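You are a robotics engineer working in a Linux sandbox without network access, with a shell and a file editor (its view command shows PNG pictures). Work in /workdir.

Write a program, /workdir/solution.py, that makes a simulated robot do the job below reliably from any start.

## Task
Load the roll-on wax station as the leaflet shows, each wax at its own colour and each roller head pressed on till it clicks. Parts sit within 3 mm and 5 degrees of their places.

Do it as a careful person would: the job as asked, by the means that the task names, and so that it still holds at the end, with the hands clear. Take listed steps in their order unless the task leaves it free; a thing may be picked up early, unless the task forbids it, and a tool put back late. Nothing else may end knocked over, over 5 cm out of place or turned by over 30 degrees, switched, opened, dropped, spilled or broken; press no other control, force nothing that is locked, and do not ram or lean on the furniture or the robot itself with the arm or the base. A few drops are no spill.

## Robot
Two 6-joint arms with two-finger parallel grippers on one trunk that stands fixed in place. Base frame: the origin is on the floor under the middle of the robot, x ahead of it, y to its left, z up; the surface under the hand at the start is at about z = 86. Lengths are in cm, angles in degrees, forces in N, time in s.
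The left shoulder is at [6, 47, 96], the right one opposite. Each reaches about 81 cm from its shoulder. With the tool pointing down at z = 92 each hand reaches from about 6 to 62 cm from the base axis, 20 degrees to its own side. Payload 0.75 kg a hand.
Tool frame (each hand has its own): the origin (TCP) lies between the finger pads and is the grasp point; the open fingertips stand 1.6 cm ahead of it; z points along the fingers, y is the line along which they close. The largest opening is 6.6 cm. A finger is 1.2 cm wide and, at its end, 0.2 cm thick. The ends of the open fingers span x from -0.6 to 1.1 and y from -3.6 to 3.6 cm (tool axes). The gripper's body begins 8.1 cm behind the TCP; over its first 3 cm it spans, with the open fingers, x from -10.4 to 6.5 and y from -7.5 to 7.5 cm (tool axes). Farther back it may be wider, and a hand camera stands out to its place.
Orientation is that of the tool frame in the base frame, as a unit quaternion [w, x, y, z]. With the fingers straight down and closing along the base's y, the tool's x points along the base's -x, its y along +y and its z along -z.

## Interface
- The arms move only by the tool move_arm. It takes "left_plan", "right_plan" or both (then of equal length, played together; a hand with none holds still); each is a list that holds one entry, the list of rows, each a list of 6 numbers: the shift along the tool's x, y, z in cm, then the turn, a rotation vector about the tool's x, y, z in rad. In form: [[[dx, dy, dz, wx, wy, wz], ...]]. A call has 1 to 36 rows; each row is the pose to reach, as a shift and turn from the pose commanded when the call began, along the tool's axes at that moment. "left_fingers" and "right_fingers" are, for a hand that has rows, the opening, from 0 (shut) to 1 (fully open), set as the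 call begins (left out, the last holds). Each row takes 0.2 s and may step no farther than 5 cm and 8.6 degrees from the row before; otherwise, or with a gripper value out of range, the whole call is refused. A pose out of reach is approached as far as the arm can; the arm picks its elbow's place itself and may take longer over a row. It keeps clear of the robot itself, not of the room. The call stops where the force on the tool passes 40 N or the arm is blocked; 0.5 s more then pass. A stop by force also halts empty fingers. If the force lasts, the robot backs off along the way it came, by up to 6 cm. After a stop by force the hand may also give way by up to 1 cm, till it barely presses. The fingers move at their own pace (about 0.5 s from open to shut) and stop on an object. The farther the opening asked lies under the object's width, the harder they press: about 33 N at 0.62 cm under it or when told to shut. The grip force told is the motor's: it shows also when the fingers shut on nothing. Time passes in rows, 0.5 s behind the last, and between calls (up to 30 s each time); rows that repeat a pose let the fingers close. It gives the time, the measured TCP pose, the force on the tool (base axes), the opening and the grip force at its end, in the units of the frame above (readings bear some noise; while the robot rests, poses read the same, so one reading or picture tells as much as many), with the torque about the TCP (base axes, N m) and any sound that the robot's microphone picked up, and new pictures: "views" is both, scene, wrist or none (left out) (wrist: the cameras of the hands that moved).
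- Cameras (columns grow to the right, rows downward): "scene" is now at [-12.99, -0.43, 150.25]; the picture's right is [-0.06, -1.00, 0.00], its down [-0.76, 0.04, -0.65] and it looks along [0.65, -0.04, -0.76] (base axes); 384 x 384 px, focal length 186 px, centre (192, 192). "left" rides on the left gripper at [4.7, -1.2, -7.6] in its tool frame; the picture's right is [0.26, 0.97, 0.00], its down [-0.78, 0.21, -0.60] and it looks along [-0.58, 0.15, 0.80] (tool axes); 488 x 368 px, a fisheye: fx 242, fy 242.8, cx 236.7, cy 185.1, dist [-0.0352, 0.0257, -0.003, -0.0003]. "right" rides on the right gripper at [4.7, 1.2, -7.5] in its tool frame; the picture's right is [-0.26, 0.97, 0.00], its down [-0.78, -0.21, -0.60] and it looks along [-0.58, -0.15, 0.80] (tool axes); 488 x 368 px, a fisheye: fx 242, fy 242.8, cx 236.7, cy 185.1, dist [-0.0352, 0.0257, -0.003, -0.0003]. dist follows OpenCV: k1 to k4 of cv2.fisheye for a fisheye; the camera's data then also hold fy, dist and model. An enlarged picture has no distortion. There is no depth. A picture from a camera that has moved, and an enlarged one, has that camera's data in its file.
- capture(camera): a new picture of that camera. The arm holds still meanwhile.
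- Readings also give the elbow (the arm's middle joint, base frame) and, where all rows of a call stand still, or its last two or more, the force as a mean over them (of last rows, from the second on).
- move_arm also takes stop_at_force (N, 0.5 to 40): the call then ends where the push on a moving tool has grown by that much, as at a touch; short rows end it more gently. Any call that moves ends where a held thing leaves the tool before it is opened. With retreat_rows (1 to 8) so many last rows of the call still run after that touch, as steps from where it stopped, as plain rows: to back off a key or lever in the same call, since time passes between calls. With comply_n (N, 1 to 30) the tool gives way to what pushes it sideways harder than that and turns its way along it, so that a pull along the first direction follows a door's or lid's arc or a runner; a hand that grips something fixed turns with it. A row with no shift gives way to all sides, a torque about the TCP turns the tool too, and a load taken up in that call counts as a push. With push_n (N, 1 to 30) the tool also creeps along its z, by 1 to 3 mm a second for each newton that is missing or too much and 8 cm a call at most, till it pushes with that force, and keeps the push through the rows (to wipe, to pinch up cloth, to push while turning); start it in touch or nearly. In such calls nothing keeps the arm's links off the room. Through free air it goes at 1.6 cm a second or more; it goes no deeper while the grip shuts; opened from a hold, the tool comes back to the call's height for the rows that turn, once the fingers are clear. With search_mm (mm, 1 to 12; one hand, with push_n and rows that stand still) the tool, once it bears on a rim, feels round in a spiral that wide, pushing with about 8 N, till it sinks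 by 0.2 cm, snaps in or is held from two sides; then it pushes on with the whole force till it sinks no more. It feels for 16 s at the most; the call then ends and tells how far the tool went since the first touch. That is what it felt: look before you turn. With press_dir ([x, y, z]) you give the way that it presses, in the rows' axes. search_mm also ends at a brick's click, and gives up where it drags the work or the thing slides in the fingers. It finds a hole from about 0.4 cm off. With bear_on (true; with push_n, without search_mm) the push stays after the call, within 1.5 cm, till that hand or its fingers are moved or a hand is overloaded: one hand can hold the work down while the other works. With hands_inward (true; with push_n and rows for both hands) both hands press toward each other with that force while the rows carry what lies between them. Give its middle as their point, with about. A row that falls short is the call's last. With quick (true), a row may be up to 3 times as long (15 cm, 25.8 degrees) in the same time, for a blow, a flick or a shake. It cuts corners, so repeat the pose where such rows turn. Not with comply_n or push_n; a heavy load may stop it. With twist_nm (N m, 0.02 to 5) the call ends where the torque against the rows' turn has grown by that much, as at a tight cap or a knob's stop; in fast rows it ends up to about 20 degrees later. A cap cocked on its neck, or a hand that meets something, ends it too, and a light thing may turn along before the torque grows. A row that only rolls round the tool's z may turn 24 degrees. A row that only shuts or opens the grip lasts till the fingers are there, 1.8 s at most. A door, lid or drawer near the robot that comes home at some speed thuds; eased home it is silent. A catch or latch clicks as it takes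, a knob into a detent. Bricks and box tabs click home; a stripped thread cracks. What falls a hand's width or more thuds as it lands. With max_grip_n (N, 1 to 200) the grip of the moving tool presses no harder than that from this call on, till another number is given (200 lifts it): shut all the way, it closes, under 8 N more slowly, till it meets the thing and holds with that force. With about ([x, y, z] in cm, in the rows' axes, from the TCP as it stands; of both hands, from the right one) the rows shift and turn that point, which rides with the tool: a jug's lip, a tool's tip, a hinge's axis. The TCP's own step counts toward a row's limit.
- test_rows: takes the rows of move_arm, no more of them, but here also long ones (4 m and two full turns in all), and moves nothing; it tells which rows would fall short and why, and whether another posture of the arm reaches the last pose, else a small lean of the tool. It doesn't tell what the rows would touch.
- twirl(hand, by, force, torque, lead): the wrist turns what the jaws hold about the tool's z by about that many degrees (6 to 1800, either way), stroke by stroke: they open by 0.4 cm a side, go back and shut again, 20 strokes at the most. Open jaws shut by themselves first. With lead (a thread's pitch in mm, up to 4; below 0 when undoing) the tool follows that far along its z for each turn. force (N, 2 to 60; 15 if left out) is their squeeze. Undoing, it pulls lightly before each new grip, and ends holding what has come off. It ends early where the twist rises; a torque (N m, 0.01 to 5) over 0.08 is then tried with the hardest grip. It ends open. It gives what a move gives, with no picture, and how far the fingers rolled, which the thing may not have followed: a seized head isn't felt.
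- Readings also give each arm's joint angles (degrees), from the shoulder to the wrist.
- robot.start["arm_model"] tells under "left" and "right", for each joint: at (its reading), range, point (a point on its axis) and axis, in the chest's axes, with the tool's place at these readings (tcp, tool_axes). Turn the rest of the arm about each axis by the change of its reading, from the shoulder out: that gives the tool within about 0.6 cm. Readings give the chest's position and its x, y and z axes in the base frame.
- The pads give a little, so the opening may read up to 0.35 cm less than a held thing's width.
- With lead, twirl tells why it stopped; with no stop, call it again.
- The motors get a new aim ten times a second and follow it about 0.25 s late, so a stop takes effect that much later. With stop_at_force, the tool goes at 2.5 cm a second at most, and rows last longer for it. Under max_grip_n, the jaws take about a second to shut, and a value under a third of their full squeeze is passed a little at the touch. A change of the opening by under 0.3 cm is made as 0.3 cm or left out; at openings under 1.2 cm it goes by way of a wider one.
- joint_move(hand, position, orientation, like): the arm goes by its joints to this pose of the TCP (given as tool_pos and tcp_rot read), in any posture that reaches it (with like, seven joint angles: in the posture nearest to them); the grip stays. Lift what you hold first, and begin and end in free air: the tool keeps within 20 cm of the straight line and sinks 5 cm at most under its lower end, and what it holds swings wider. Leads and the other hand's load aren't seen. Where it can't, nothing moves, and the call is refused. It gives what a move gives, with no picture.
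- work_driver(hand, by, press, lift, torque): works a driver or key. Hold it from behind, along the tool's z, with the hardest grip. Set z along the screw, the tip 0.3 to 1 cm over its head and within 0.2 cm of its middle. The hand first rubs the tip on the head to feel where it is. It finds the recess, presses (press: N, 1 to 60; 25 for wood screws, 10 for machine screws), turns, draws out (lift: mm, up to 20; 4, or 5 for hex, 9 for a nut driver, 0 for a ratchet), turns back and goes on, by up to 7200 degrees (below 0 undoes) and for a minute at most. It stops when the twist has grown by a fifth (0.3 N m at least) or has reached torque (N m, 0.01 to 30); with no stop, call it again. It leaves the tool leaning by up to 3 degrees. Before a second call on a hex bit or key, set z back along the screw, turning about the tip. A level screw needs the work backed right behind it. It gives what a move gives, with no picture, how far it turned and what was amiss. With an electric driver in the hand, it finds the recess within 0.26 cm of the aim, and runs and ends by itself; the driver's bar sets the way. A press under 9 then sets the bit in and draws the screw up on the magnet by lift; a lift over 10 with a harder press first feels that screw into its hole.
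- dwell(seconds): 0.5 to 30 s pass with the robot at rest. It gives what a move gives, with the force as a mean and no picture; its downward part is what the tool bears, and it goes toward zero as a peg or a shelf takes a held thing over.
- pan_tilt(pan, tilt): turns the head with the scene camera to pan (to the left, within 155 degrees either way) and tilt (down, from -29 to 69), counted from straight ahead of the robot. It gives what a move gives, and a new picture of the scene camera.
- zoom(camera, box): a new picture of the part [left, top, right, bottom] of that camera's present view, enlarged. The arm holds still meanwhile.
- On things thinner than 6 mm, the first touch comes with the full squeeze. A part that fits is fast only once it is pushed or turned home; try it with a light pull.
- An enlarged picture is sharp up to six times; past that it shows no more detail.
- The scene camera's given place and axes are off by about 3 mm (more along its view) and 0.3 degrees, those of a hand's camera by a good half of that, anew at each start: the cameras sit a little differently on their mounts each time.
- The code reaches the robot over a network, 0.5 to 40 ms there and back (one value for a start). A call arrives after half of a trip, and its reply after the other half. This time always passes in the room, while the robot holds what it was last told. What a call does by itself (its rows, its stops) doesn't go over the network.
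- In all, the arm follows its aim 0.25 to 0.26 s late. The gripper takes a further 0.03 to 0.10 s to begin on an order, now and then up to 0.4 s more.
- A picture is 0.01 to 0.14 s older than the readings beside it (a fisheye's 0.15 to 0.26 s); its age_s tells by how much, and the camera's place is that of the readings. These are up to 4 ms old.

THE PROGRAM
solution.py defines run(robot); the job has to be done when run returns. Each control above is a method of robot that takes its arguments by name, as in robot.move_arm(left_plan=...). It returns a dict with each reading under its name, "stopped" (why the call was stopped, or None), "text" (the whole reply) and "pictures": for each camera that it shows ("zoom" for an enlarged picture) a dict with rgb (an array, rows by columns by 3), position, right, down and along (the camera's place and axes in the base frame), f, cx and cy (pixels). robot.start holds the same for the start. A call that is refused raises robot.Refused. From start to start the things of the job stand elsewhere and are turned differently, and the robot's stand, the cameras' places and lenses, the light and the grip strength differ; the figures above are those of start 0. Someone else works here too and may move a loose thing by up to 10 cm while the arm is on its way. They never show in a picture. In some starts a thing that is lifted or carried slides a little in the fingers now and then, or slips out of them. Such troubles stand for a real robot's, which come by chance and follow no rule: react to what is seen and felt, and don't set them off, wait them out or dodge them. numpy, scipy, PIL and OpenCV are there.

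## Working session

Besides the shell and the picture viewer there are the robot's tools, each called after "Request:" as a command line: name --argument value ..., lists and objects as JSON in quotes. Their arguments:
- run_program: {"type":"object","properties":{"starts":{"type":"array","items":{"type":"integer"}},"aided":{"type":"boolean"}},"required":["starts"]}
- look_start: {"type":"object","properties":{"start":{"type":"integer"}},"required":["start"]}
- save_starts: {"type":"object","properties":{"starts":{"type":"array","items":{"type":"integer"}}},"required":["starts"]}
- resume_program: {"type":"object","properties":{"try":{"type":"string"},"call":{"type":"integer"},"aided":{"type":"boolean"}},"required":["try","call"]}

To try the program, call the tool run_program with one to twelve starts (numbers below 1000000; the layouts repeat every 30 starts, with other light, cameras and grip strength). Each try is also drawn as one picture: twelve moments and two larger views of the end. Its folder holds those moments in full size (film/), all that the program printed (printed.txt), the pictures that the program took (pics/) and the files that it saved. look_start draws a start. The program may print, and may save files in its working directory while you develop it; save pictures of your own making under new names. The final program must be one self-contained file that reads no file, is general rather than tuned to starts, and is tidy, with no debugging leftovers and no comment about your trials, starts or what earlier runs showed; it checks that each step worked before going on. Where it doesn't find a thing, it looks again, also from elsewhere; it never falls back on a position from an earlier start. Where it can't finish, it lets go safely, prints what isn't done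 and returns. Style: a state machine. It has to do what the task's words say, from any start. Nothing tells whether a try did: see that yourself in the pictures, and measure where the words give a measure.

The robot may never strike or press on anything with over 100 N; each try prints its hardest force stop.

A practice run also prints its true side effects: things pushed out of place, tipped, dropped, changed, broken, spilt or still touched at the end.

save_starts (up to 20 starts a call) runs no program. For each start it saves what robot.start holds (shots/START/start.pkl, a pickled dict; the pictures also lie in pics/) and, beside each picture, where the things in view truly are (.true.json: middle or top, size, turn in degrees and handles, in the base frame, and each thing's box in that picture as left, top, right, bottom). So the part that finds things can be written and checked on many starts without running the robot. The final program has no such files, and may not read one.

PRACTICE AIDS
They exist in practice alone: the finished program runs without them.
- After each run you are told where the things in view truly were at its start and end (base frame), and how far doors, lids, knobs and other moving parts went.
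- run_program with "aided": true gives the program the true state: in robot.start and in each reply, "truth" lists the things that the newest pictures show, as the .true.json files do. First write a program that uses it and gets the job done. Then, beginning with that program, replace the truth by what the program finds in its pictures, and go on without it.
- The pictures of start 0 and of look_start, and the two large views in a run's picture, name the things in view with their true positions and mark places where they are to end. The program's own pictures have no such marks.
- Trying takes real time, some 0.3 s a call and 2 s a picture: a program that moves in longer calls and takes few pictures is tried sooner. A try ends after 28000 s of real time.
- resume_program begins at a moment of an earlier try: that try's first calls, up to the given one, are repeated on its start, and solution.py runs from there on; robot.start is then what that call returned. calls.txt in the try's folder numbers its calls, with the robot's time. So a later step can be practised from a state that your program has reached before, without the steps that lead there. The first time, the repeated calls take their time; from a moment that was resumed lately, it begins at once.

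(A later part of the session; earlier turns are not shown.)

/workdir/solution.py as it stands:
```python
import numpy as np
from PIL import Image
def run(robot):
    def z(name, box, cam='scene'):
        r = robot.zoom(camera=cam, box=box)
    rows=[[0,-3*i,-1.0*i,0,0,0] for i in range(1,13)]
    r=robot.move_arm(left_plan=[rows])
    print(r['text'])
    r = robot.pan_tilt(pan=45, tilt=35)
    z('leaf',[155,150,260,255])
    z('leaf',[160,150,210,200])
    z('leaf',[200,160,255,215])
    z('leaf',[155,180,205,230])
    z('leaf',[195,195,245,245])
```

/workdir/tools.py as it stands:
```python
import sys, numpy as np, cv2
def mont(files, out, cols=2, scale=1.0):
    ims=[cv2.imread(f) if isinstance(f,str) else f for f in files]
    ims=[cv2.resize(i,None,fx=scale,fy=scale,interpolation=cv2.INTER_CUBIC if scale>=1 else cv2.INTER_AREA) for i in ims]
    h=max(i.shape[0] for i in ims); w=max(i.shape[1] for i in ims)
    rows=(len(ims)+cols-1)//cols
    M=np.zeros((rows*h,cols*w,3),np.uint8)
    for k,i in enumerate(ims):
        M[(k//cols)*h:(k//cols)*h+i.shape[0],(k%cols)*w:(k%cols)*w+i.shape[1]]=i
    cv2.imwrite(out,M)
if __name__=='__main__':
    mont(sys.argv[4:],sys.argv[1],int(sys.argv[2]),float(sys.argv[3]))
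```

View /workdir/v/a.png

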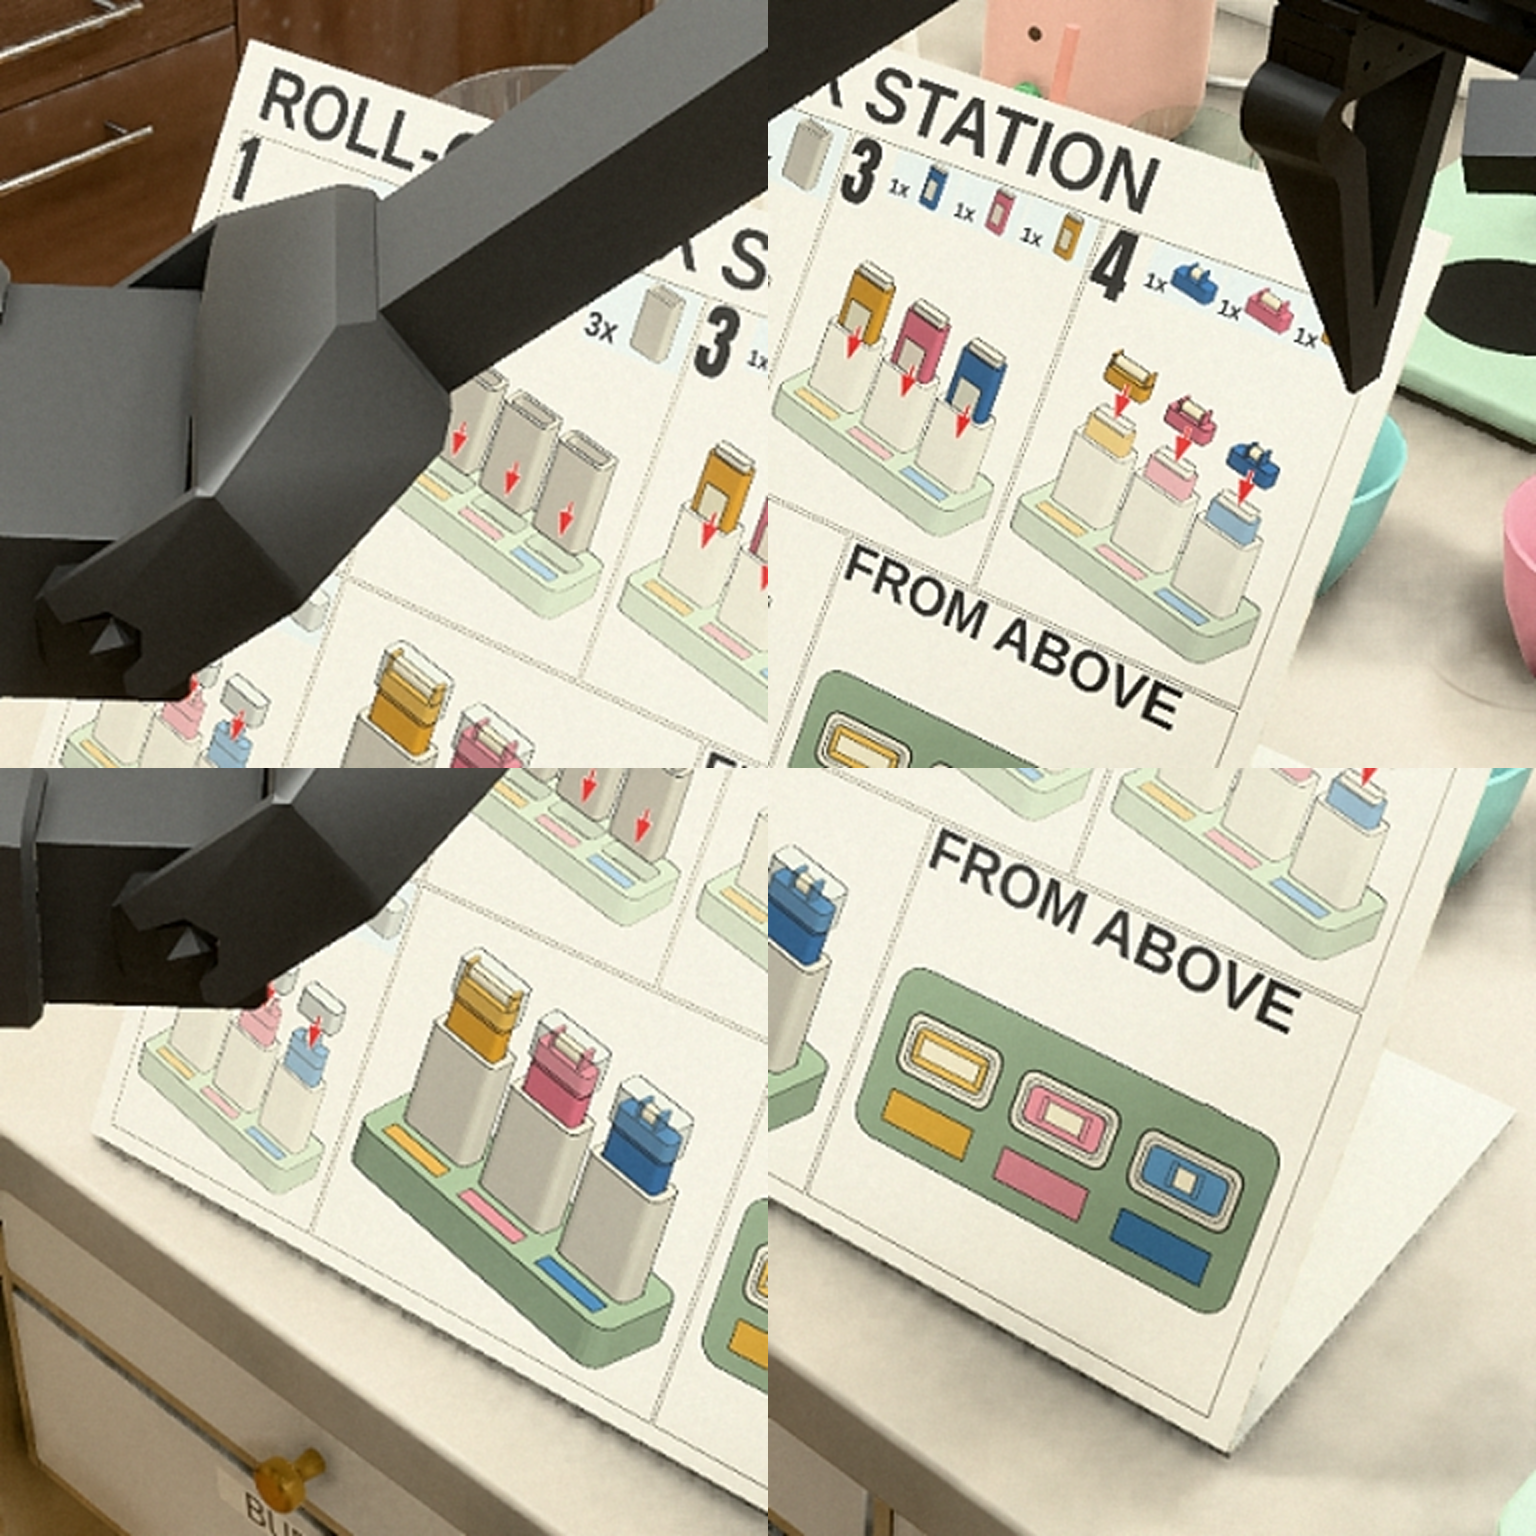

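```bash
cd /workdir; sed -i "s/^            th\[(t/            if 'size' in t: th[(t/" layouts.py; python3 layouts.py | sed 's/wax heater d/dock/;s/waxing parts/tray/;s/wax station /leaf/'
```

```text
0 dock [42.2, 14.7, 87.7] -88.0 | 0 leaf [43.5, 57.0, 99.3] -84.0 | 0 tray [42.4, -21.5, 86.4] -90.0 | 12
1 dock [42.1, 28.5, 87.7] -101.0 | 1 tray [39.7, -7.6, 86.4] -92.0 | 12
2 dock [46.5, 26.3, 87.7] -85.0 | 2 tray [43.7, -12.0, 86.4] -87.0 | 12
3 dock [37.3, 30.7, 87.7] -96.0 | 3 tray [38.7, -5.7, 86.4] -87.0 | 12
4 dock [32.0, 24.7, 87.7] 89.0 | 4 tray [32.8, -13.5, 86.4] -91.0 | 12
5 dock [32.9, 20.7, 87.7] -108.0 | 5 tray [32.4, -19.7, 86.4] -91.0 | 12
6 dock [41.8, 34.5, 87.7] -75.0 | 6 tray [39.0, -5.4, 86.4] -93.0 | 12
7 dock [45.8, 19.5, 87.7] -80.0 | 7 tray [45.0, -17.0, 86.4] -91.0 | 12
8 dock [33.8, 35.2, 87.7] 108.0 | 8 tray [32.9, -3.8, 86.4] -93.0 | 12
9 dock [35.8, 24.7, 87.7] -99.0 | 9 tray [34.4, -14.5, 86.4] -89.0 | 12
10 dock [45.9, 31.9, 87.7] -92.0 | 10 tray [43.9, -5.5, 86.4] -86.0 | 12
11 dock [36.0, 21.4, 87.7] 69.0 | 11 tray [33.6, -16.0, 86.4] -91.0 | 12
12 dock [37.2, 31.4, 87.7] 111.0 | 12 tray [38.3, -5.6, 86.4] -92.0 | 12
13 dock [43.5, 28.2, 87.7] -93.0 | 13 tray [38.3, -7.4, 86.4] -87.0 | 12
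14 dock [35.1, 35.1, 87.7] 108.0 | 14 tray [32.6, -2.7, 86.4] -91.0 | 12
15 dock [38.5, 26.4, 87.7] -92.0 | 15 tray [34.0, -13.1, 86.4] -94.0 | 12
16 dock [33.2, 35.1, 87.7] -89.0 | 16 tray [34.6, -2.9, 86.4] -92.0 | 12
17 dock [39.1, 17.0, 87.7] 83.0 | 17 tray [35.4, -19.1, 86.4] -89.0 | 12
18 dock [42.7, 29.9, 87.7] -95.0 | 18 tray [39.0, -11.4, 86.4] -91.0 | 12
19 dock [32.6, 37.2, 87.7] 91.0 | 19 tray [32.6, -1.6, 86.4] -91.0 | 12
```

View /workdir/v/a.png

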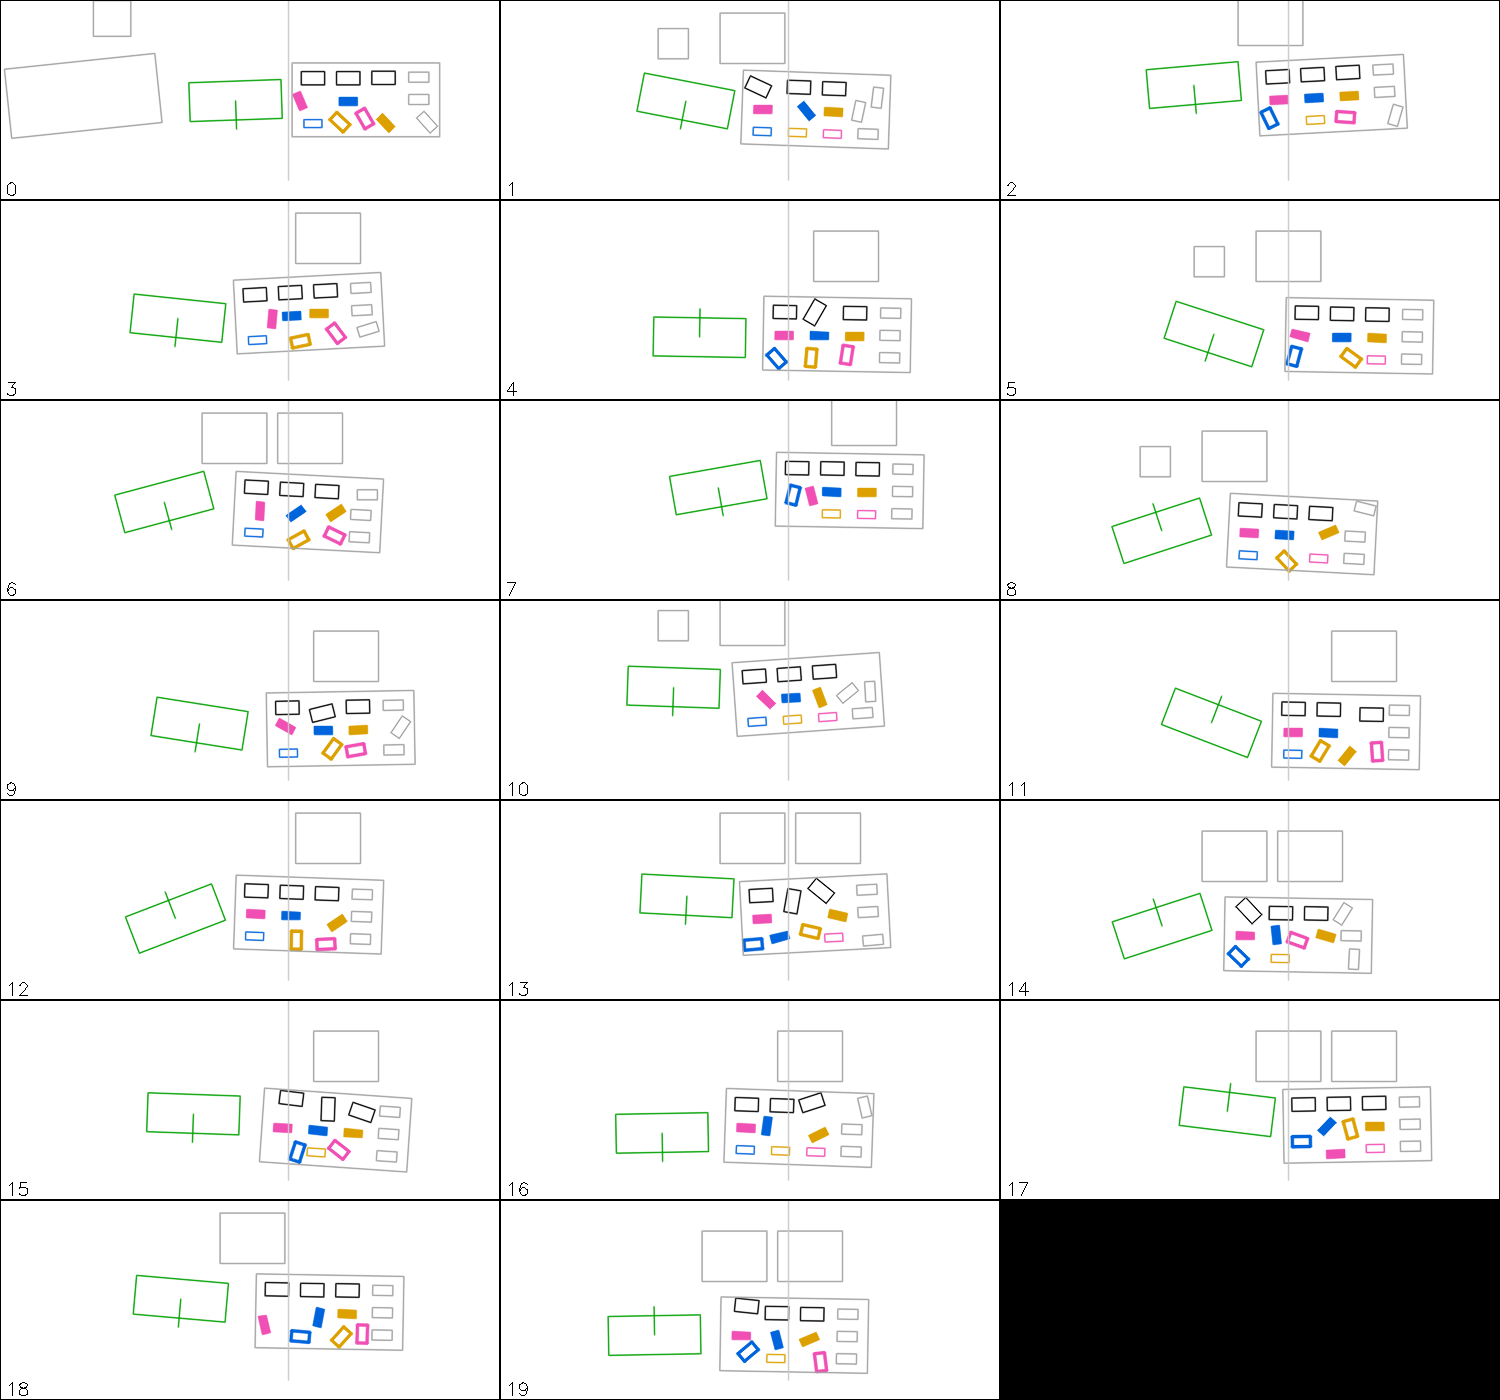

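```bash
cd /workdir; mkdir -p dev; cat > dev/base0.py <<'EOF'
import numpy as np, pickle, time
from scipy.spatial.transform import Rotation as Rot
np.set_printoptions(precision=2, suppress=True, linewidth=160)
def pose(R=np.eye(3), p=(0,0,0)):
    T=np.eye(4); T[:3,:3]=R; T[:3,3]=p; return T
def rot(axis,deg): return Rot.from_euler(axis,deg,degrees=True).as_matrix()
def read(r,h):
    q=r[h+'_tcp_rot']; return pose(Rot.from_quat([q[1],q[2],q[3],q[0]]).as_matrix(), r[h+'_tool_pos'])
def tool(p,yaw=0,tilt=0):
    """yaw: heading of the tool's -x; tilt: lean of the fingers toward that heading"""
    return pose(rot('z',yaw)@rot('y',180-tilt),p)
def diff(A,B):
    return np.r_[B[:3,3]-A[:3,3], np.degrees(Rot.from_matrix(B[:3,:3]@A[:3,:3].T).as_rotvec())]
class Bot:
    def __init__(s,robot):
        s.robot=robot; s.r=robot.start; s.cmd={h:read(s.r,h) for h in ('left','right')}; s.log=[]
    def go(s,h,T,step=3.0,ang=6.0,hold=0,**kw):
        C=s.cmd[h]; D=np.linalg.inv(C)@T
        w=Rot.from_matrix(D[:3,:3]).as_rotvec(); d=D[:3,3]
        n=int(max(1,np.ceil(np.linalg.norm(d)/step),np.ceil(np.degrees(np.linalg.norm(w))/ang)))
        n=min(n,36-hold)
        rows=[list(map(float,np.r_[d,w]*min(1,(i+1)/n))) for i in range(n+hold)]
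        if 'fingers' in kw: kw[h+'_fingers']=kw.pop('fingers')
        s.r=s.robot.move_arm(**{h+'_plan':[rows]},**kw)
        s.cmd[h]=T.copy()
        print(h,'t',s.r['time_s'],'cmd',T[:3,3],'err',diff(T,read(s.r,h)),'F',s.r[h+'_contact_force'],'q',s.r[h+'_joint angles'],'w',s.r[h+'_grip_width'],s.r['stopped'] or '')
        return s.r
    def keep(s,r,name):
        s.log.append((name,r)); return r
    def save(s,f='log.pkl'):
        pickle.dump(s.log,open(f,'wb'))
EOF
cat dev/base0.py - > solution.py <<'EOF'
def run(robot):
    b=Bot(robot); t0=time.time()
    b.keep(robot.start,'start')
    b.go('left',tool([25,35,116],-30))
    def zs(p,half):
        c=robot.start['pictures']['scene']; d=np.array(p)-c['position']
        u=c['cx']+c['f']*d@c['right']/(d@c['along']); v=c['cy']+c['f']*d@c['down']/(d@c['along'])
        b.keep(robot.zoom(camera='scene',box=[int(u-half),int(v-half),int(u+half),int(v+half)]),'scene')
    for yaw,tilt in [(0,0),(90,0),(90,40)]:
        b.go('right',tool([30,-15,108],yaw,tilt)); zs([30,-17,116],48)
    print('real',time.time()-t0)
    for p,yaw,tilt in [([30,-15,108],0,0),([42,-26,103],0,0),([42,-26,103],45,0),([42,-26,103],90,20),([38,-17,103],90,30),([38,-10,103],60,30),([36,-37,95],0,0)]:
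        if p[2]<100: b.go('right',tool([p[0],p[1],105],yaw,tilt))
        b.go('right',tool(p,yaw,tilt))
        b.keep(robot.capture(camera='right'),'right')
        b.keep(robot.zoom(camera='right',box=[130,20,350,240]),'rightz')
    print('real',time.time()-t0)
    T=tool([36,-30,106],30,0)
    b.go('right',tool([36,-37,106],0,0))
    b.go('right',T)
    for ax in range(3):
        for k in [1,2,3,4,5,6,7,8,7,6,5,4,3,2,1,0]:
            U=T.copy(); U[ax,3]+=0.1*k; b.go('right',U)
    print('real',time.time()-t0)
    b.save()
EOF
```

```text
(no output)
```

Request:
run_program --starts '[0]' --aided true

```text
start 0: the program ran to its end; ended at 65 s after 79 calls; force stops 0; side effects: none; picture: runs/005_start0/film.png
truly, at the start (base frame, cm): wax heater dock middle [42.2, 14.7, 87.7], turned -88.0 degrees; cartridge heater middle [48.4, -6.8, 91.3], turned -90.0 degrees; honey wax refill middle [36.0, -27.0, 92.0], turned 43.0 degrees; dust cover middle [36.2, -38.5, 87.7], turned 42.0 degrees; cartridge heater middle [48.4, -16.6, 91.3], turned -90.0 degrees; rose wax refill middle [42.1, -3.2, 92.0], turned 22.0 degrees; dust cover middle [42.5, -36.2, 87.7], turned -90.0 degrees; cartridge heater middle [48.5, -26.4, 91.3], turned -90.0 degrees; azulene wax refill middle [41.9, -16.6, 92.0], turned -90.0 degrees; dust cover middle [48.7, -36.2, 87.7], turned -90.0 degrees; yellow roller head middle [36.2, -14.3, 87.5], turned 47.0 degrees; pink roller head middle [37.2, -21.2, 87.5], turned 30.0 degrees; blue roller head middle [35.8, -6.8, 87.8], turned -90.0 degrees; wax station leaflet middle [43.5, 57.0, 99.3], turned -84.0 degrees; waxing parts tray middle [42.4, -21.5, 86.4], turned -90.0 degrees; mask bowl middle [65.0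, 49.0, 89.1], turned 90.0 degrees
truly, at the end (base frame, cm): wax heater dock middle [42.2, 14.7, 87.7], turned -88.0 degrees; cartridge heater middle [48.4, -6.8, 91.3], turned -90.0 degrees; honey wax refill middle [36.0, -27.0, 92.0], turned 43.0 degrees; dust cover middle [36.2, -38.5, 87.7], turned 42.0 degrees; cartridge heater middle [48.4, -16.6, 91.3], turned -90.0 degrees; rose wax refill middle [42.1, -3.2, 92.0], turned 22.0 degrees; dust cover middle [42.5, -36.2, 87.7], turned -90.0 degrees; cartridge heater middle [48.5, -26.4, 91.3], turned -90.0 degrees; azulene wax refill middle [41.9, -16.6, 92.0], turned -90.0 degrees; dust cover middle [48.7, -36.2, 87.7], turned -90.0 degrees; yellow roller head middle [36.2, -14.3, 87.5], turned 47.0 degrees; pink roller head middle [37.2, -21.2, 87.5], turned 30.0 degrees; blue roller head middle [35.8, -6.8, 87.8], turned -90.0 degrees; waxing parts tray middle [42.4, -21.5, 86.4], turned -90.0 degrees; practice pad middle [64.5, -26.0, 87.1], turned -90.0 degrees; facial sponge middle [62.0, -45.0, 87.2]
truly, parts that move: palettes drawer slides from 0 (shut) to 308 (open) mm: 0 at the start, 0 to 0 on the way, 0 at the end
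15  0.27 -0.29 -0.01  0.47 -0.09] F [8.9, 6.6, 3.2] q [29.7, -2.0, 0.0, 93.0, 0.2, 89.4, -0.2] w 6.59 
right t 54.3 cmd [ 36.  -30.  106.1] err [ 0.15  0.26 -0.39 -0.01  0.47 -0.09] F [8.6, 5.2, 2.0] q [29.7, -2.0, 0.0, 93.0, 0.2, 89.4, -0.2] w 6.59 
right t 55.0 cmd [ 36.  -30.  106.2] err [ 0.14  0.25 -0.49 -0.01  0.47 -0.09] F [7.6, 4.2, -0.2] q [29.7, -2.1, 0.0, 93.1, 0.2, 89.4, -0.2] w 6.59 
right t 55.8 cmd [ 36.  -30.  106.3] err [ 0.08  0.2  -0.59 -0.18  0.66 -0.09] F [4.7, 3.0, -2.1] q [29.7, -2.1, 0.0, 93.1, 0.2, 89.6, -0.2] w 6.59 
right t 56.5 cmd [ 36.  -30.  106.4] err [ 0.02  0.16 -0.67 -0.21  0.77 -0.09] F [4.6, 2.5, -3.0] q [29.7, -2.1, 0.0, 93.0, 0.2, 89.9, -0.3] w 6.59 
right t 57.2 cmd [ 36.  -30.  106.5] err [-0.01  0.15 -0.69 -0.21  0.77 -0.09] F [-0.1, 0.9, -6.2] q [29.7, -2.1, 0.0, 92.9, 0.2, 90.1, -0.3] w 6.59 
right t 58.0 cmd [ 36.  -30.  106.6] err [-0.02  0.13 -0.73 -0.24  0.89 -0.09] F [1.4, 0.2, -5.2] q [29.6, -2.1, 0.0, 92.8, 0.2, 90.3, -0.3] w 6.59 
right t 58.7 cmd [ 36.  -30.  106.7] err [-0.05  0.11 -0.68 -0.38  0.97 -0.09] F [1.1, 1.5, -6.4] q [29.6, -2.1, 0.0, 92.6, 0.2, 90.6, -0.3] w 6.59 
right t 59.4 cmd [ 36.  -30.  106.8] err [-0.04  0.11 -0.7  -0.38  0.97 -0.09] F [1.0, 0.8, -5.9] q [29.6, -2.1, 0.0, 92.3, 0.2, 90.8, -0.3] w 6.59 
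right t 60.2 cmd [ 36.  -30.  106.7] err [-0.04  0.11 -0.57 -0.24  0.89 -0.09] F [3.9, 2.5, -3.3] q [29.6, -2.2, 0.0, 92.3, 0.2, 90.8, -0.3] w 6.59 
right t 60.9 cmd [ 36.  -30.  106.6] err [-0.04  0.11 -0.46 -0.24  0.89 -0.09] F [5.4, 3.0, 0.3] q [29.6, -2.2, 0.0, 92.3, 0.2, 90.8, -0.3] w 6.59 
right t 61.6 cmd [ 36.  -30.  106.5] err [ 0.01  0.14 -0.35 -0.18  0.66 -0.09] F [8.0, 4.8, 3.8] q [29.6, -2.2, 0.0, 92.3, 0.2, 90.6, -0.3] w 6.59 
right t 62.4 cmd [ 36.  -30.  106.4] err [ 0.05  0.17 -0.24 -0.04  0.58 -0.09] F [7.7, 5.2, 4.4] q [29.6, -2.2, 0.0, 92.3, 0.2, 90.5, -0.3] w 6.59 
right t 63.1 cmd [ 36.  -30.  106.3] err [ 0.02  0.15 -0.32 -0.18  0.66 -0.09] F [8.6, 6.0, 3.0] q [29.6, -2.2, 0.0, 92.6, 0.2, 90.2, -0.3] w 6.59 
right t 63.8 cmd [ 36.  -30.  106.2] err [ 0.04  0.16 -0.22 -0.04  0.58 -0.2 ] F [6.2, 4.1, 3.9] q [29.6, -2.2, 0.0, 92.7, 0.2, 90.1, -0.3] w 6.59 
right t 64.6 cmd [ 36.  -30.  106.1] err [ 0.02  0.13 -0.21 -0.18  0.66 -0.2 ] F [8.7, 4.4, 4.3] q [29.6, -2.2, 0.0, 92.9, 0.2, 89.9, -0.3] w 6.59 
right t 65.3 cmd [ 36. -30. 106.] err [ 0.05  0.15 -0.2  -0.04  0.58 -0.2 ] F [6.7, 4.6, 3.3] q [29.6, -2.2, 0.0, 93.1, 0.2, 89.7, -0.3] w 6.59 
real 52.36914420127869
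```

```bash
cd /workdir; ls runs/005_start0; cut -c1-175 runs/005_start0/printed.txt | sed 's/right t//;s/ w 6.59//' | head -50; python3 - <<'EOF'
import pickle
from tools import mont
L=pickle.load(open('/workdir/runs/005_start0/log.pkl','rb'))
mont([r['pictures']['zoom']['rgb'][...,::-1] for n,r in L if n=='scene'],'v/a.png',3,1.3)
mont([r['pictures']['zoom']['rgb'][...,::-1] for n,r in L if n=='rightz'][1:],'v/b.png',3,1)
print([k for k in L[-1][1]])
EOF
```

```text
calls.txt
film
film.png
log.pkl
pics
printed.txt
solution.py
left t 1.8 cmd [ 25.  35. 116.] err [-0.11  0.07 -0.11  0.25  0.05  0.09] F [-3.8, 3.1, -6.2] q [32.4, -22.4, 0.0, 93.2, -0.2, 109.4, 2.4] 
 3.8 cmd [ 30. -15. 108.] err [-0.11 -0.32 -0.03 -0.46  0.46 -0.  ] F [-5.9, -8.4, -3.9] q [52.9, 8.0, 0.0, 76.0, 0.1, 96.7, 52.9] 
 7.3 cmd [ 30. -15. 108.] err [ 0.01 -0.08  0.   -0.16  0.16 -0.32] F [-1.9, -3.2, 0.2] q [53.1, 8.3, 0.0, 75.8, 0.0, 96.3, -36.7] 
 9.3 cmd [ 30. -15. 108.] err [ 0.19  0.03 -0.44 -1.03  0.36 -0.04] F [8.3, 6.2, 3.8] q [38.7, -8.8, 0.0, 105.4, 34.1, 61.5, -62.0] 
real 7.2657225131988525
 13.3 cmd [ 30. -15. 108.] err [ 0.04 -0.07 -0.08 -0.46 -0.34  0.11] F [-6.9, -8.6, -6.4] q [53.2, 8.2, 0.0, 76.0, -0.4, 96.0, 53.0] 
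 15.1 cmd [ 42. -26. 103.] err [-0.07 -0.09  0.17 -0.34 -0.11 -0.34] F [-3.2, -1.5, 2.6] q [30.4, 11.1, 0.0, 81.1, -0.3, 87.9, 30.6] 
 17.3 cmd [ 42. -26. 103.] err [-0.06  0.04 -0.03 -0.09  0.21 -0.33] F [-1.5, -0.5, 1.0] q [30.3, 11.4, 0.0, 81.1, 0.0, 87.8, -14.4] 
 19.8 cmd [ 42. -26. 103.] err [ 0.11  0.13 -0.52 -0.54  0.91 -0.  ] F [11.5, 5.6, 2.5] q [21.7, 6.7, 0.0, 90.6, 18.8, 76.9, -71.6] 
 21.3 cmd [ 38. -17. 103.] err [ 0.16  0.07 -0.57 -1.    0.76  0.29] F [11.5, 6.7, 1.9] q [32.1, 5.5, 0.0, 94.9, 27.1, 66.5, -66.1] 
 22.9 cmd [ 38. -10. 103.] err [-0.26 -0.18 -0.19 -0.24  0.54  0.07] F [-7.1, -8.4, -2.2] q [46.4, 6.7, 0.0, 92.8, 8.8, 52.1, -17.3] 
 25.9 cmd [ 36. -37. 105.] err [ 0.25  0.25 -0.41  0.34  0.57  0.23] F [6.8, 3.0, -1.0] q [18.4, -7.2, 0.0, 100.8, 0.5, 86.9, 18.2] 
 27.3 cmd [ 36. -37.  95.] err [-0.01  0.25  0.36  0.46  0.    0.11] F [-0.2, 0.3, 4.4] q [18.5, -4.2, 0.0, 115.7, 0.5, 68.3, 18.2] 
real 26.208825826644897
 28.7 cmd [ 36. -37. 106.] err [-0.08  0.11 -0.74  0.11  1.15  0.11] F [0.5, 0.5, -6.2] q [18.4, -7.5, 0.0, 100.0, 0.5, 88.6, 18.2] 
 30.2 cmd [ 36. -30. 106.] err [-0.16 -0.16 -0.12  0.16  0.28 -0.68] F [-8.2, -5.2, -5.7] q [29.3, -3.1, 0.0, 93.9, 0.3, 89.4, 0.0] 
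 30.9 cmd [ 36.1 -30.  106. ] err [-0.25 -0.07 -0.03  0.3   0.2  -0.57] F [-7.2, -4.5, -4.5] q [29.4, -3.1, 0.0, 93.7, 0.3, 89.4, -0.2] 
 31.7 cmd [ 36.2 -30.  106. ] err [-0.28 -0.04 -0.05  0.19  0.17 -0.2 ] F [-7.8, -3.8, -4.1] q [29.4, -2.9, 0.0, 93.6, 0.3, 89.4, -0.4] 
 32.4 cmd [ 36.3 -30.  106. ] err [-0.26  0.03  0.01  0.36 -0.02 -0.2 ] F [-7.9, -4.2, -5.4] q [29.4, -2.8, 0.0, 93.3, 0.3, 89.4, -0.4] 
 33.1 cmd [ 36.4 -30.  106. ] err [-0.26  0.02 -0.02  0.33  0.09 -0.09] F [-8.6, -3.1, -4.6] q [29.3, -2.6, 0.0, 93.2, 0.3, 89.4, -0.6] 
 33.9 cmd [ 36.5 -30.  106. ] err [-0.25  0.07 -0.02  0.22  0.06 -0.09] F [-7.9, -4.3, -4.4] q [29.3, -2.4, 0.0, 92.9, 0.2, 89.4, -0.6] 
 34.6 cmd [ 36.6 -30.  106. ] err [-0.29  0.05 -0.06  0.22  0.06 -0.09] F [-8.3, -4.3, -4.6] q [29.2, -2.3, 0.0, 92.8, 0.2, 89.4, -0.7] 
 35.3 cmd [ 36.7 -30.  106. ] err [-0.33  0.04 -0.08  0.22  0.06 -0.09] F [-7.5, -3.1, -4.9] q [29.1, -2.2, 0.0, 92.8, 0.2, 89.4, -0.8] 
 36.0 cmd [ 36.8 -30.  106. ] err [-0.21  0.02 -0.02  0.25 -0.05 -0.2 ] F [-8.2, -4.2, -4.8] q [28.9, -1.9, 0.0, 92.3, 0.2, 89.4, -1.0] 
 36.8 cmd [ 36.7 -30.  106. ] err [-0.1   0.02 -0.01  0.25 -0.05 -0.2 ] F [-4.5, -2.2, -2.5] q [28.9, -1.9, 0.0, 92.3, 0.2, 89.4, -1.0] 
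 37.5 cmd [ 36.6 -30.  106. ] err [ 0.    0.02 -0.01  0.25 -0.05 -0.2 ] F [-1.9, 0.4, 0.3] q [28.9, -1.9, 0.0, 92.3, 0.2, 89.4, -1.0] 
 38.2 cmd [ 36.5 -30.  106. ] err [ 0.1   0.02 -0.02  0.25 -0.05 -0.2 ] F [3.1, 1.5, 1.9] q [28.9, -1.9, 0.0, 92.3, 0.2, 89.4, -1.0] 
 39.0 cmd [ 36.4 -30.  106. ] err [ 0.19  0.   -0.04  0.22  0.06 -0.2 ] F [6.0, 2.2, 4.5] q [28.9, -1.9, 0.0, 92.4, 0.2, 89.4, -1.0] 
 39.7 cmd [ 36.3 -30.  106. ] err [ 0.22 -0.03 -0.19  0.08  0.14 -0.2 ] F [7.0, 4.2, 4.5] q [28.9, -1.9, 0.0, 92.6, 0.2, 89.4, -1.0] 
 40.4 cmd [ 36.2 -30.  106. ] err [ 0.27  0.02 -0.22  0.05  0.25 -0.2 ] F [8.0, 4.2, 2.6] q [29.1, -1.9, 0.0, 92.7, 0.2, 89.4, -0.8] 
 41.2 cmd [ 36.1 -30.  106. ] err [ 0.28  0.02 -0.29  0.02  0.36 -0.09] F [8.8, 4.2, 2.6] q [29.1, -1.9, 0.0, 92.9, 0.2, 89.4, -0.8] 
 41.9 cmd [ 36. -30. 106.] err [ 0.31  0.07 -0.36 -0.01  0.47 -0.09] F [10.0, 5.2, 2.6] q [29.2, -1.9, 0.0, 93.0, 0.2, 89.4, -0.7] 
 42.6 cmd [ 36.  -29.9 106. ] err [ 0.28 -0.01 -0.36 -0.01  0.47 -0.09] F [9.1, 5.4, 3.7] q [29.3, -1.9, 0.0, 93.0, 0.2, 89.4, -0.6] 
 43.4 cmd [ 36.  -29.8 106. ] err [ 0.22 -0.02 -0.36 -0.01  0.47 -0.09] F [7.8, 3.1, 2.3] q [29.5, -2.0, 0.0, 93.0, 0.2, 89.4, -0.4] 
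 44.1 cmd [ 36.  -29.7 106. ] err [ 0.17 -0.05 -0.36 -0.01  0.47 -0.2 ] F [4.8, 1.9, 0.8] q [29.6, -2.0, 0.0, 93.0, 0.2, 89.4, -0.2] 
 44.8 cmd [ 36.  -29.6 106. ] err [ 0.13 -0.08 -0.36 -0.01  0.47 -0.2 ] F [3.9, 2.3, 0.3] q [29.8, -2.0, 0.0, 93.1, 0.2, 89.4, -0.1] 
 45.5 cmd [ 36.  -29.5 106. ] err [ 0.08 -0.1  -0.33 -0.01  0.47 -0.2 ] F [-0.6, -1.1, -2.4] q [29.9, -2.0, 0.0, 93.0, 0.2, 89.4, 0.0] 
 46.3 cmd [ 36.  -29.4 106. ] err [ 0.03 -0.12 -0.34 -0.01  0.47 -0.2 ] F [-0.7, -1.6, -3.5] q [30.1, -2.0, 0.0, 93.0, 0.2, 89.4, 0.2] 
 47.0 cmd [ 36.  -29.3 106. ] err [ 0.01 -0.14 -0.29 -0.01  0.47 -0.2 ] F [-3.9, -3.8, -4.6] q [30.2, -2.0, 0.0, 93.0, 0.2, 89.4, 0.3] 
 47.7 cmd [ 36.  -29.2 106. ] err [ 0.01 -0.1  -0.19  0.08  0.14 -0.09] F [-6.1, -2.8, -6.2] q [30.4, -2.0, 0.0, 92.8, 0.2, 89.4, 0.5] 
 48.5 cmd [ 36.  -29.3 106. ] err [ 0.01  0.   -0.18  0.08  0.14 -0.09] F [-5.2, -2.4, -4.2] q [30.4, -2.0, 0.0, 92.8, 0.2, 89.4, 0.5] 
 49.2 cmd [ 36.  -29.4 106. ] err [ 0.02  0.1  -0.18  0.08  0.14 -0.09] F [-1.1, 0.2, -0.4] q [30.4, -2.0, 0.0, 92.7, 0.2, 89.4, 0.5] 
 49.9 cmd [ 36.  -29.5 106. ] err [ 0.02  0.2  -0.18  0.08  0.14 -0.09] F [0.8, 1.6, 0.7] q [30.4, -2.0, 0.0, 92.7, 0.2, 89.4, 0.5] 
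 50.7 cmd [ 36.  -29.6 106. ] err [ 0.03  0.24 -0.16  0.08  0.14 -0.09] F [2.1, 1.7, -1.6] q [30.3, -2.0, 0.0, 92.7, 0.2, 89.4, 0.4] 
 51.4 cmd [ 36.  -29.7 106. ] err [ 0.05  0.24 -0.25  0.02  0.36 -0.2 ] F [7.7, 4.9, 4.2] q [30.1, -2.0, 0.0, 92.9, 0.2, 89.4, 0.2] 
 52.1 cmd [ 36.  -29.8 106. ] err [ 0.06  0.25 -0.29 -0.01  0.47 -0.2 ] F [9.4, 5.5, 2.5] q [30.0, -2.0, 0.0, 93.0, 0.2, 89.4, 0.1] 
 52.9 cmd [ 36.  -29.9 106. ] err [ 0.08  0.24 -0.27 -0.01  0.47 -0.2 ] F [7.7, 6.1, 2.3] q [29.8, -2.0, 0.0, 93.0, 0.2, 89.4, -0.1] 
 53.6 cmd [ 36. -30. 106.] err [ 0.15  0.27 -0.29 -0.01  0.47 -0.09] F [8.9, 6.6, 3.2] q [29.7, -2.0, 0.0, 93.0, 0.2, 89.4, -0.2] 
 54.3 cmd [ 36.  -30.  106.1] err [ 0.15  0.26 -0.39 -0.01  0.47 -0.09] F [8.6, 5.2, 2.0] q [29.7, -2.0, 0.0, 93.0, 0.2, 89.4, -0.2] 
 55.0 cmd [ 36.  -30.  106.2] err [ 0.14  0.25 -0.49 -0.01  0.47 -0.09] F [7.6, 4.2, -0.2] q [29.7, -2.1, 0.0, 93.1, 0.2, 89.4, -0.2] 
['stopped', 'text', '1.66 times; it has an f, cx and cy of its own', 'truth', 'pictures']
```

View /workdir/v/a.png

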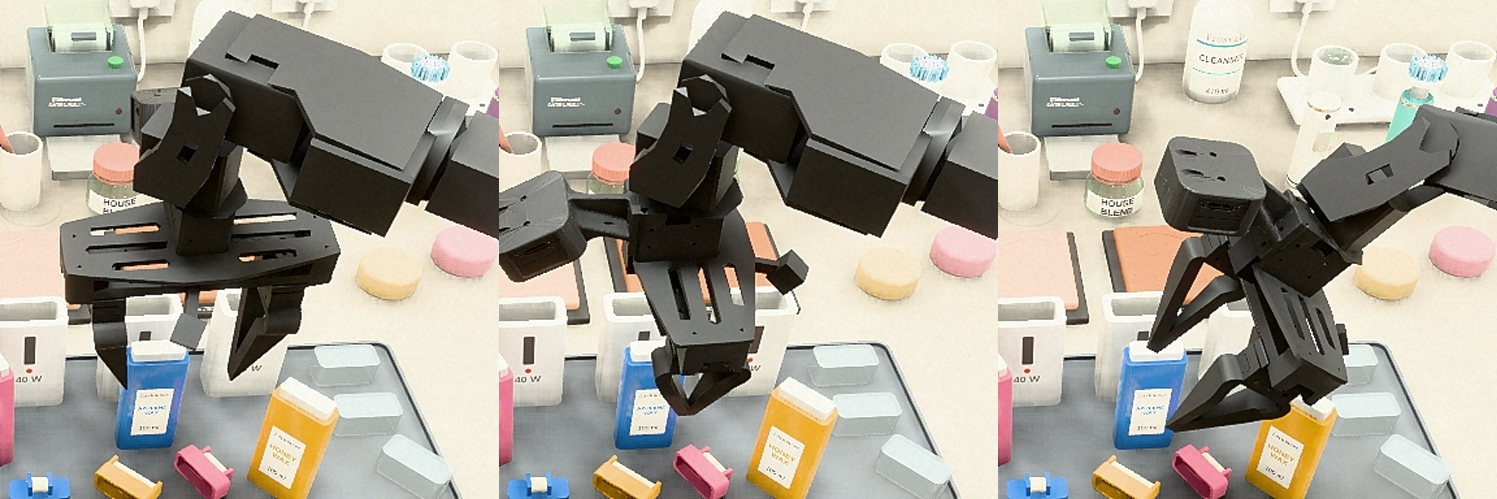

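View /workdir/v/b.png

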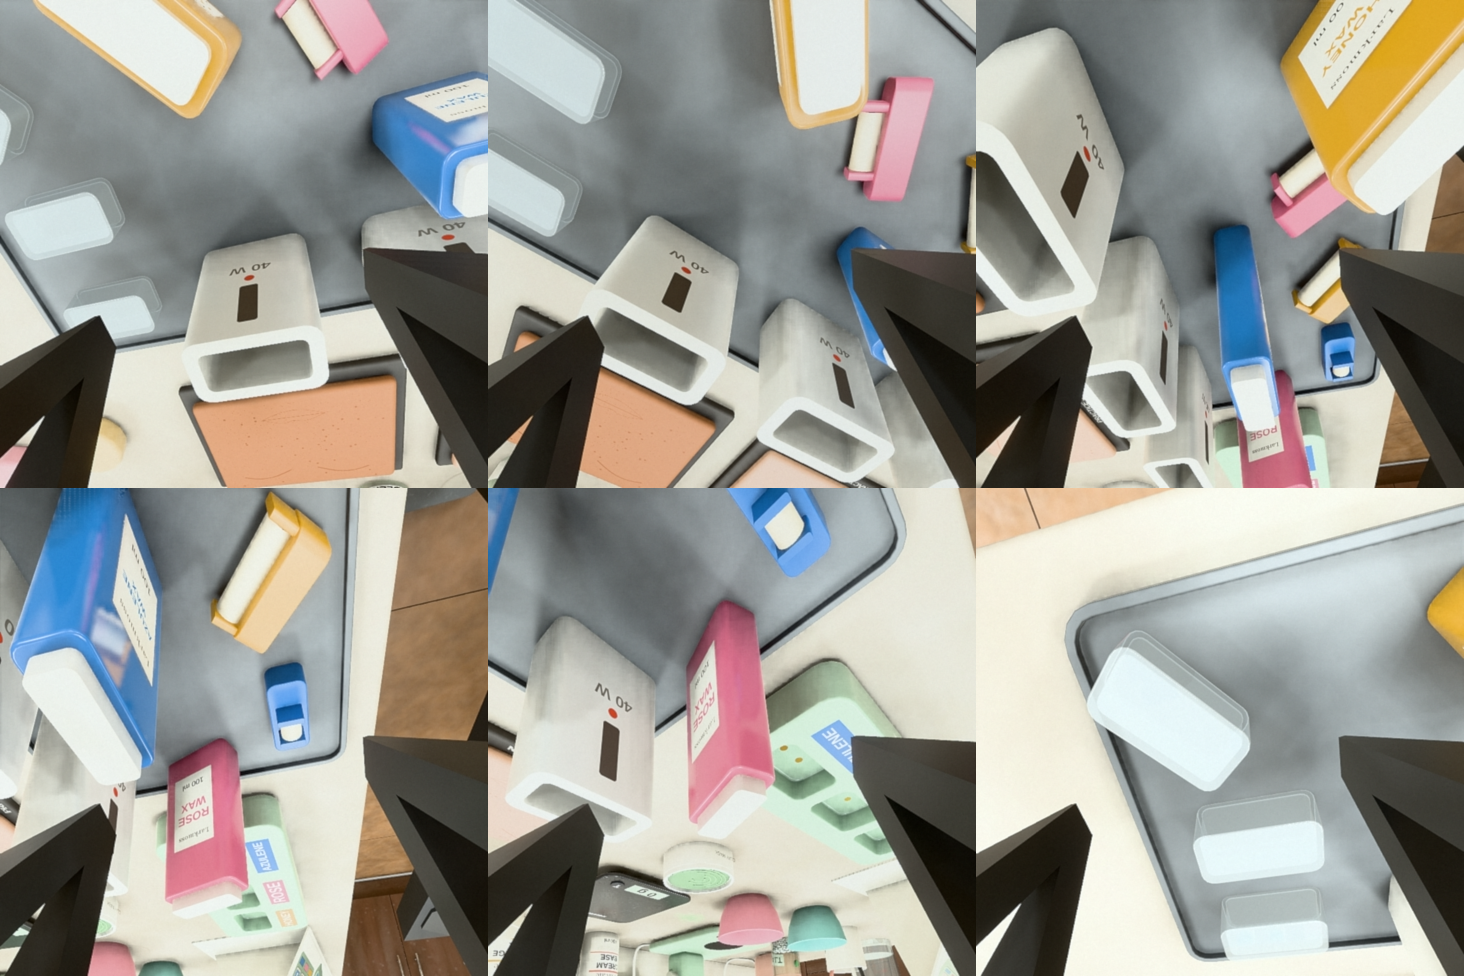

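```bash
cd /workdir; cat dev/base0.py - > solution.py <<'EOF'
def run(robot):
    b=Bot(robot)
    b.keep(robot.start,'start')
    c=robot.start['pictures']['scene']
    def zs(p,half,name='scene'):
        d=np.array(p)-c['position']
        u=c['cx']+c['f']*d@c['right']/(d@c['along']); v=c['cy']+c['f']*d@c['down']/(d@c['along'])
        b.keep(robot.zoom(camera='scene',box=[int(u-half),int(v-half),int(u+half),int(v+half)]),name)
    def shots(h):
        b.keep(b.r,'read'); b.keep(robot.capture(camera=h),h)
        b.keep(robot.zoom(camera=h,box=[150,40,320,210]),h+'z')
    zs([42,14.7,88],36); zs([42,-10,91],32); zs([42,-30,91],32)
    b.go('left',tool([28,30,116],-30))
    for p,yaw,tilt in [([42,22,100],-30,0),([42,15,98],-90,20),([42,14,96],-20,10),([41,10,100],-70,30),([36,-5,101],-60,35)]:
        b.go('left',tool(p,yaw,tilt)); shots('left')
    b.go('left',tool([30,25,108],-30,10))
    # gripper outline
    P=np.array([30,0,112.]); v=P-c['position']; v/=np.linalg.norm(v)
    z=np.array([0,1.,0]); z-=v*(z@v); z/=np.linalg.norm(z)
    b.go('right',tool([30,-15,112],90,40))
    for roll in [0,90]:
        y=v if v@np.array([-1,0,0])>0 else -v
        R=np.c_[np.cross(y,z),y,z]@rot('z',roll)
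        b.go('right',pose(R,P)); b.keep(b.r,'gr'); zs(P-9*z,42,'grip')
        if roll==90:
            b.go('right',pose(R,P),fingers=0.35,hold=3); b.keep(b.r,'gr'); zs(P-5*z,32,'grip')
            b.go('right',pose(R,P),fingers=1,hold=3)
        else:
            b.keep(b.r,'gr'); zs(P-5*z,32,'grip')
    b.go('right',tool([30,-15,112],90,40))
    b.go('right',tool([30,-15,106],20,20))
    for p,yaw,tilt in [([34,-8,103],20,20),([34,-8,94],20,20),([34,-13,93],0,20),([34,-13,103],0,20),([48,-26,101],20,0),([48,-16,101],80,20),([41,-16,101],80,25),([36,-27,102],0,0),([36,-38,103],0,20),([36,-38,91.5],0,30)]:
        b.go('right',tool(p,yaw,tilt)); shots('right')
    b.go('right',tool([36,-38,106],0,10))
    b.save()
EOF
```

```text
(no output)
```

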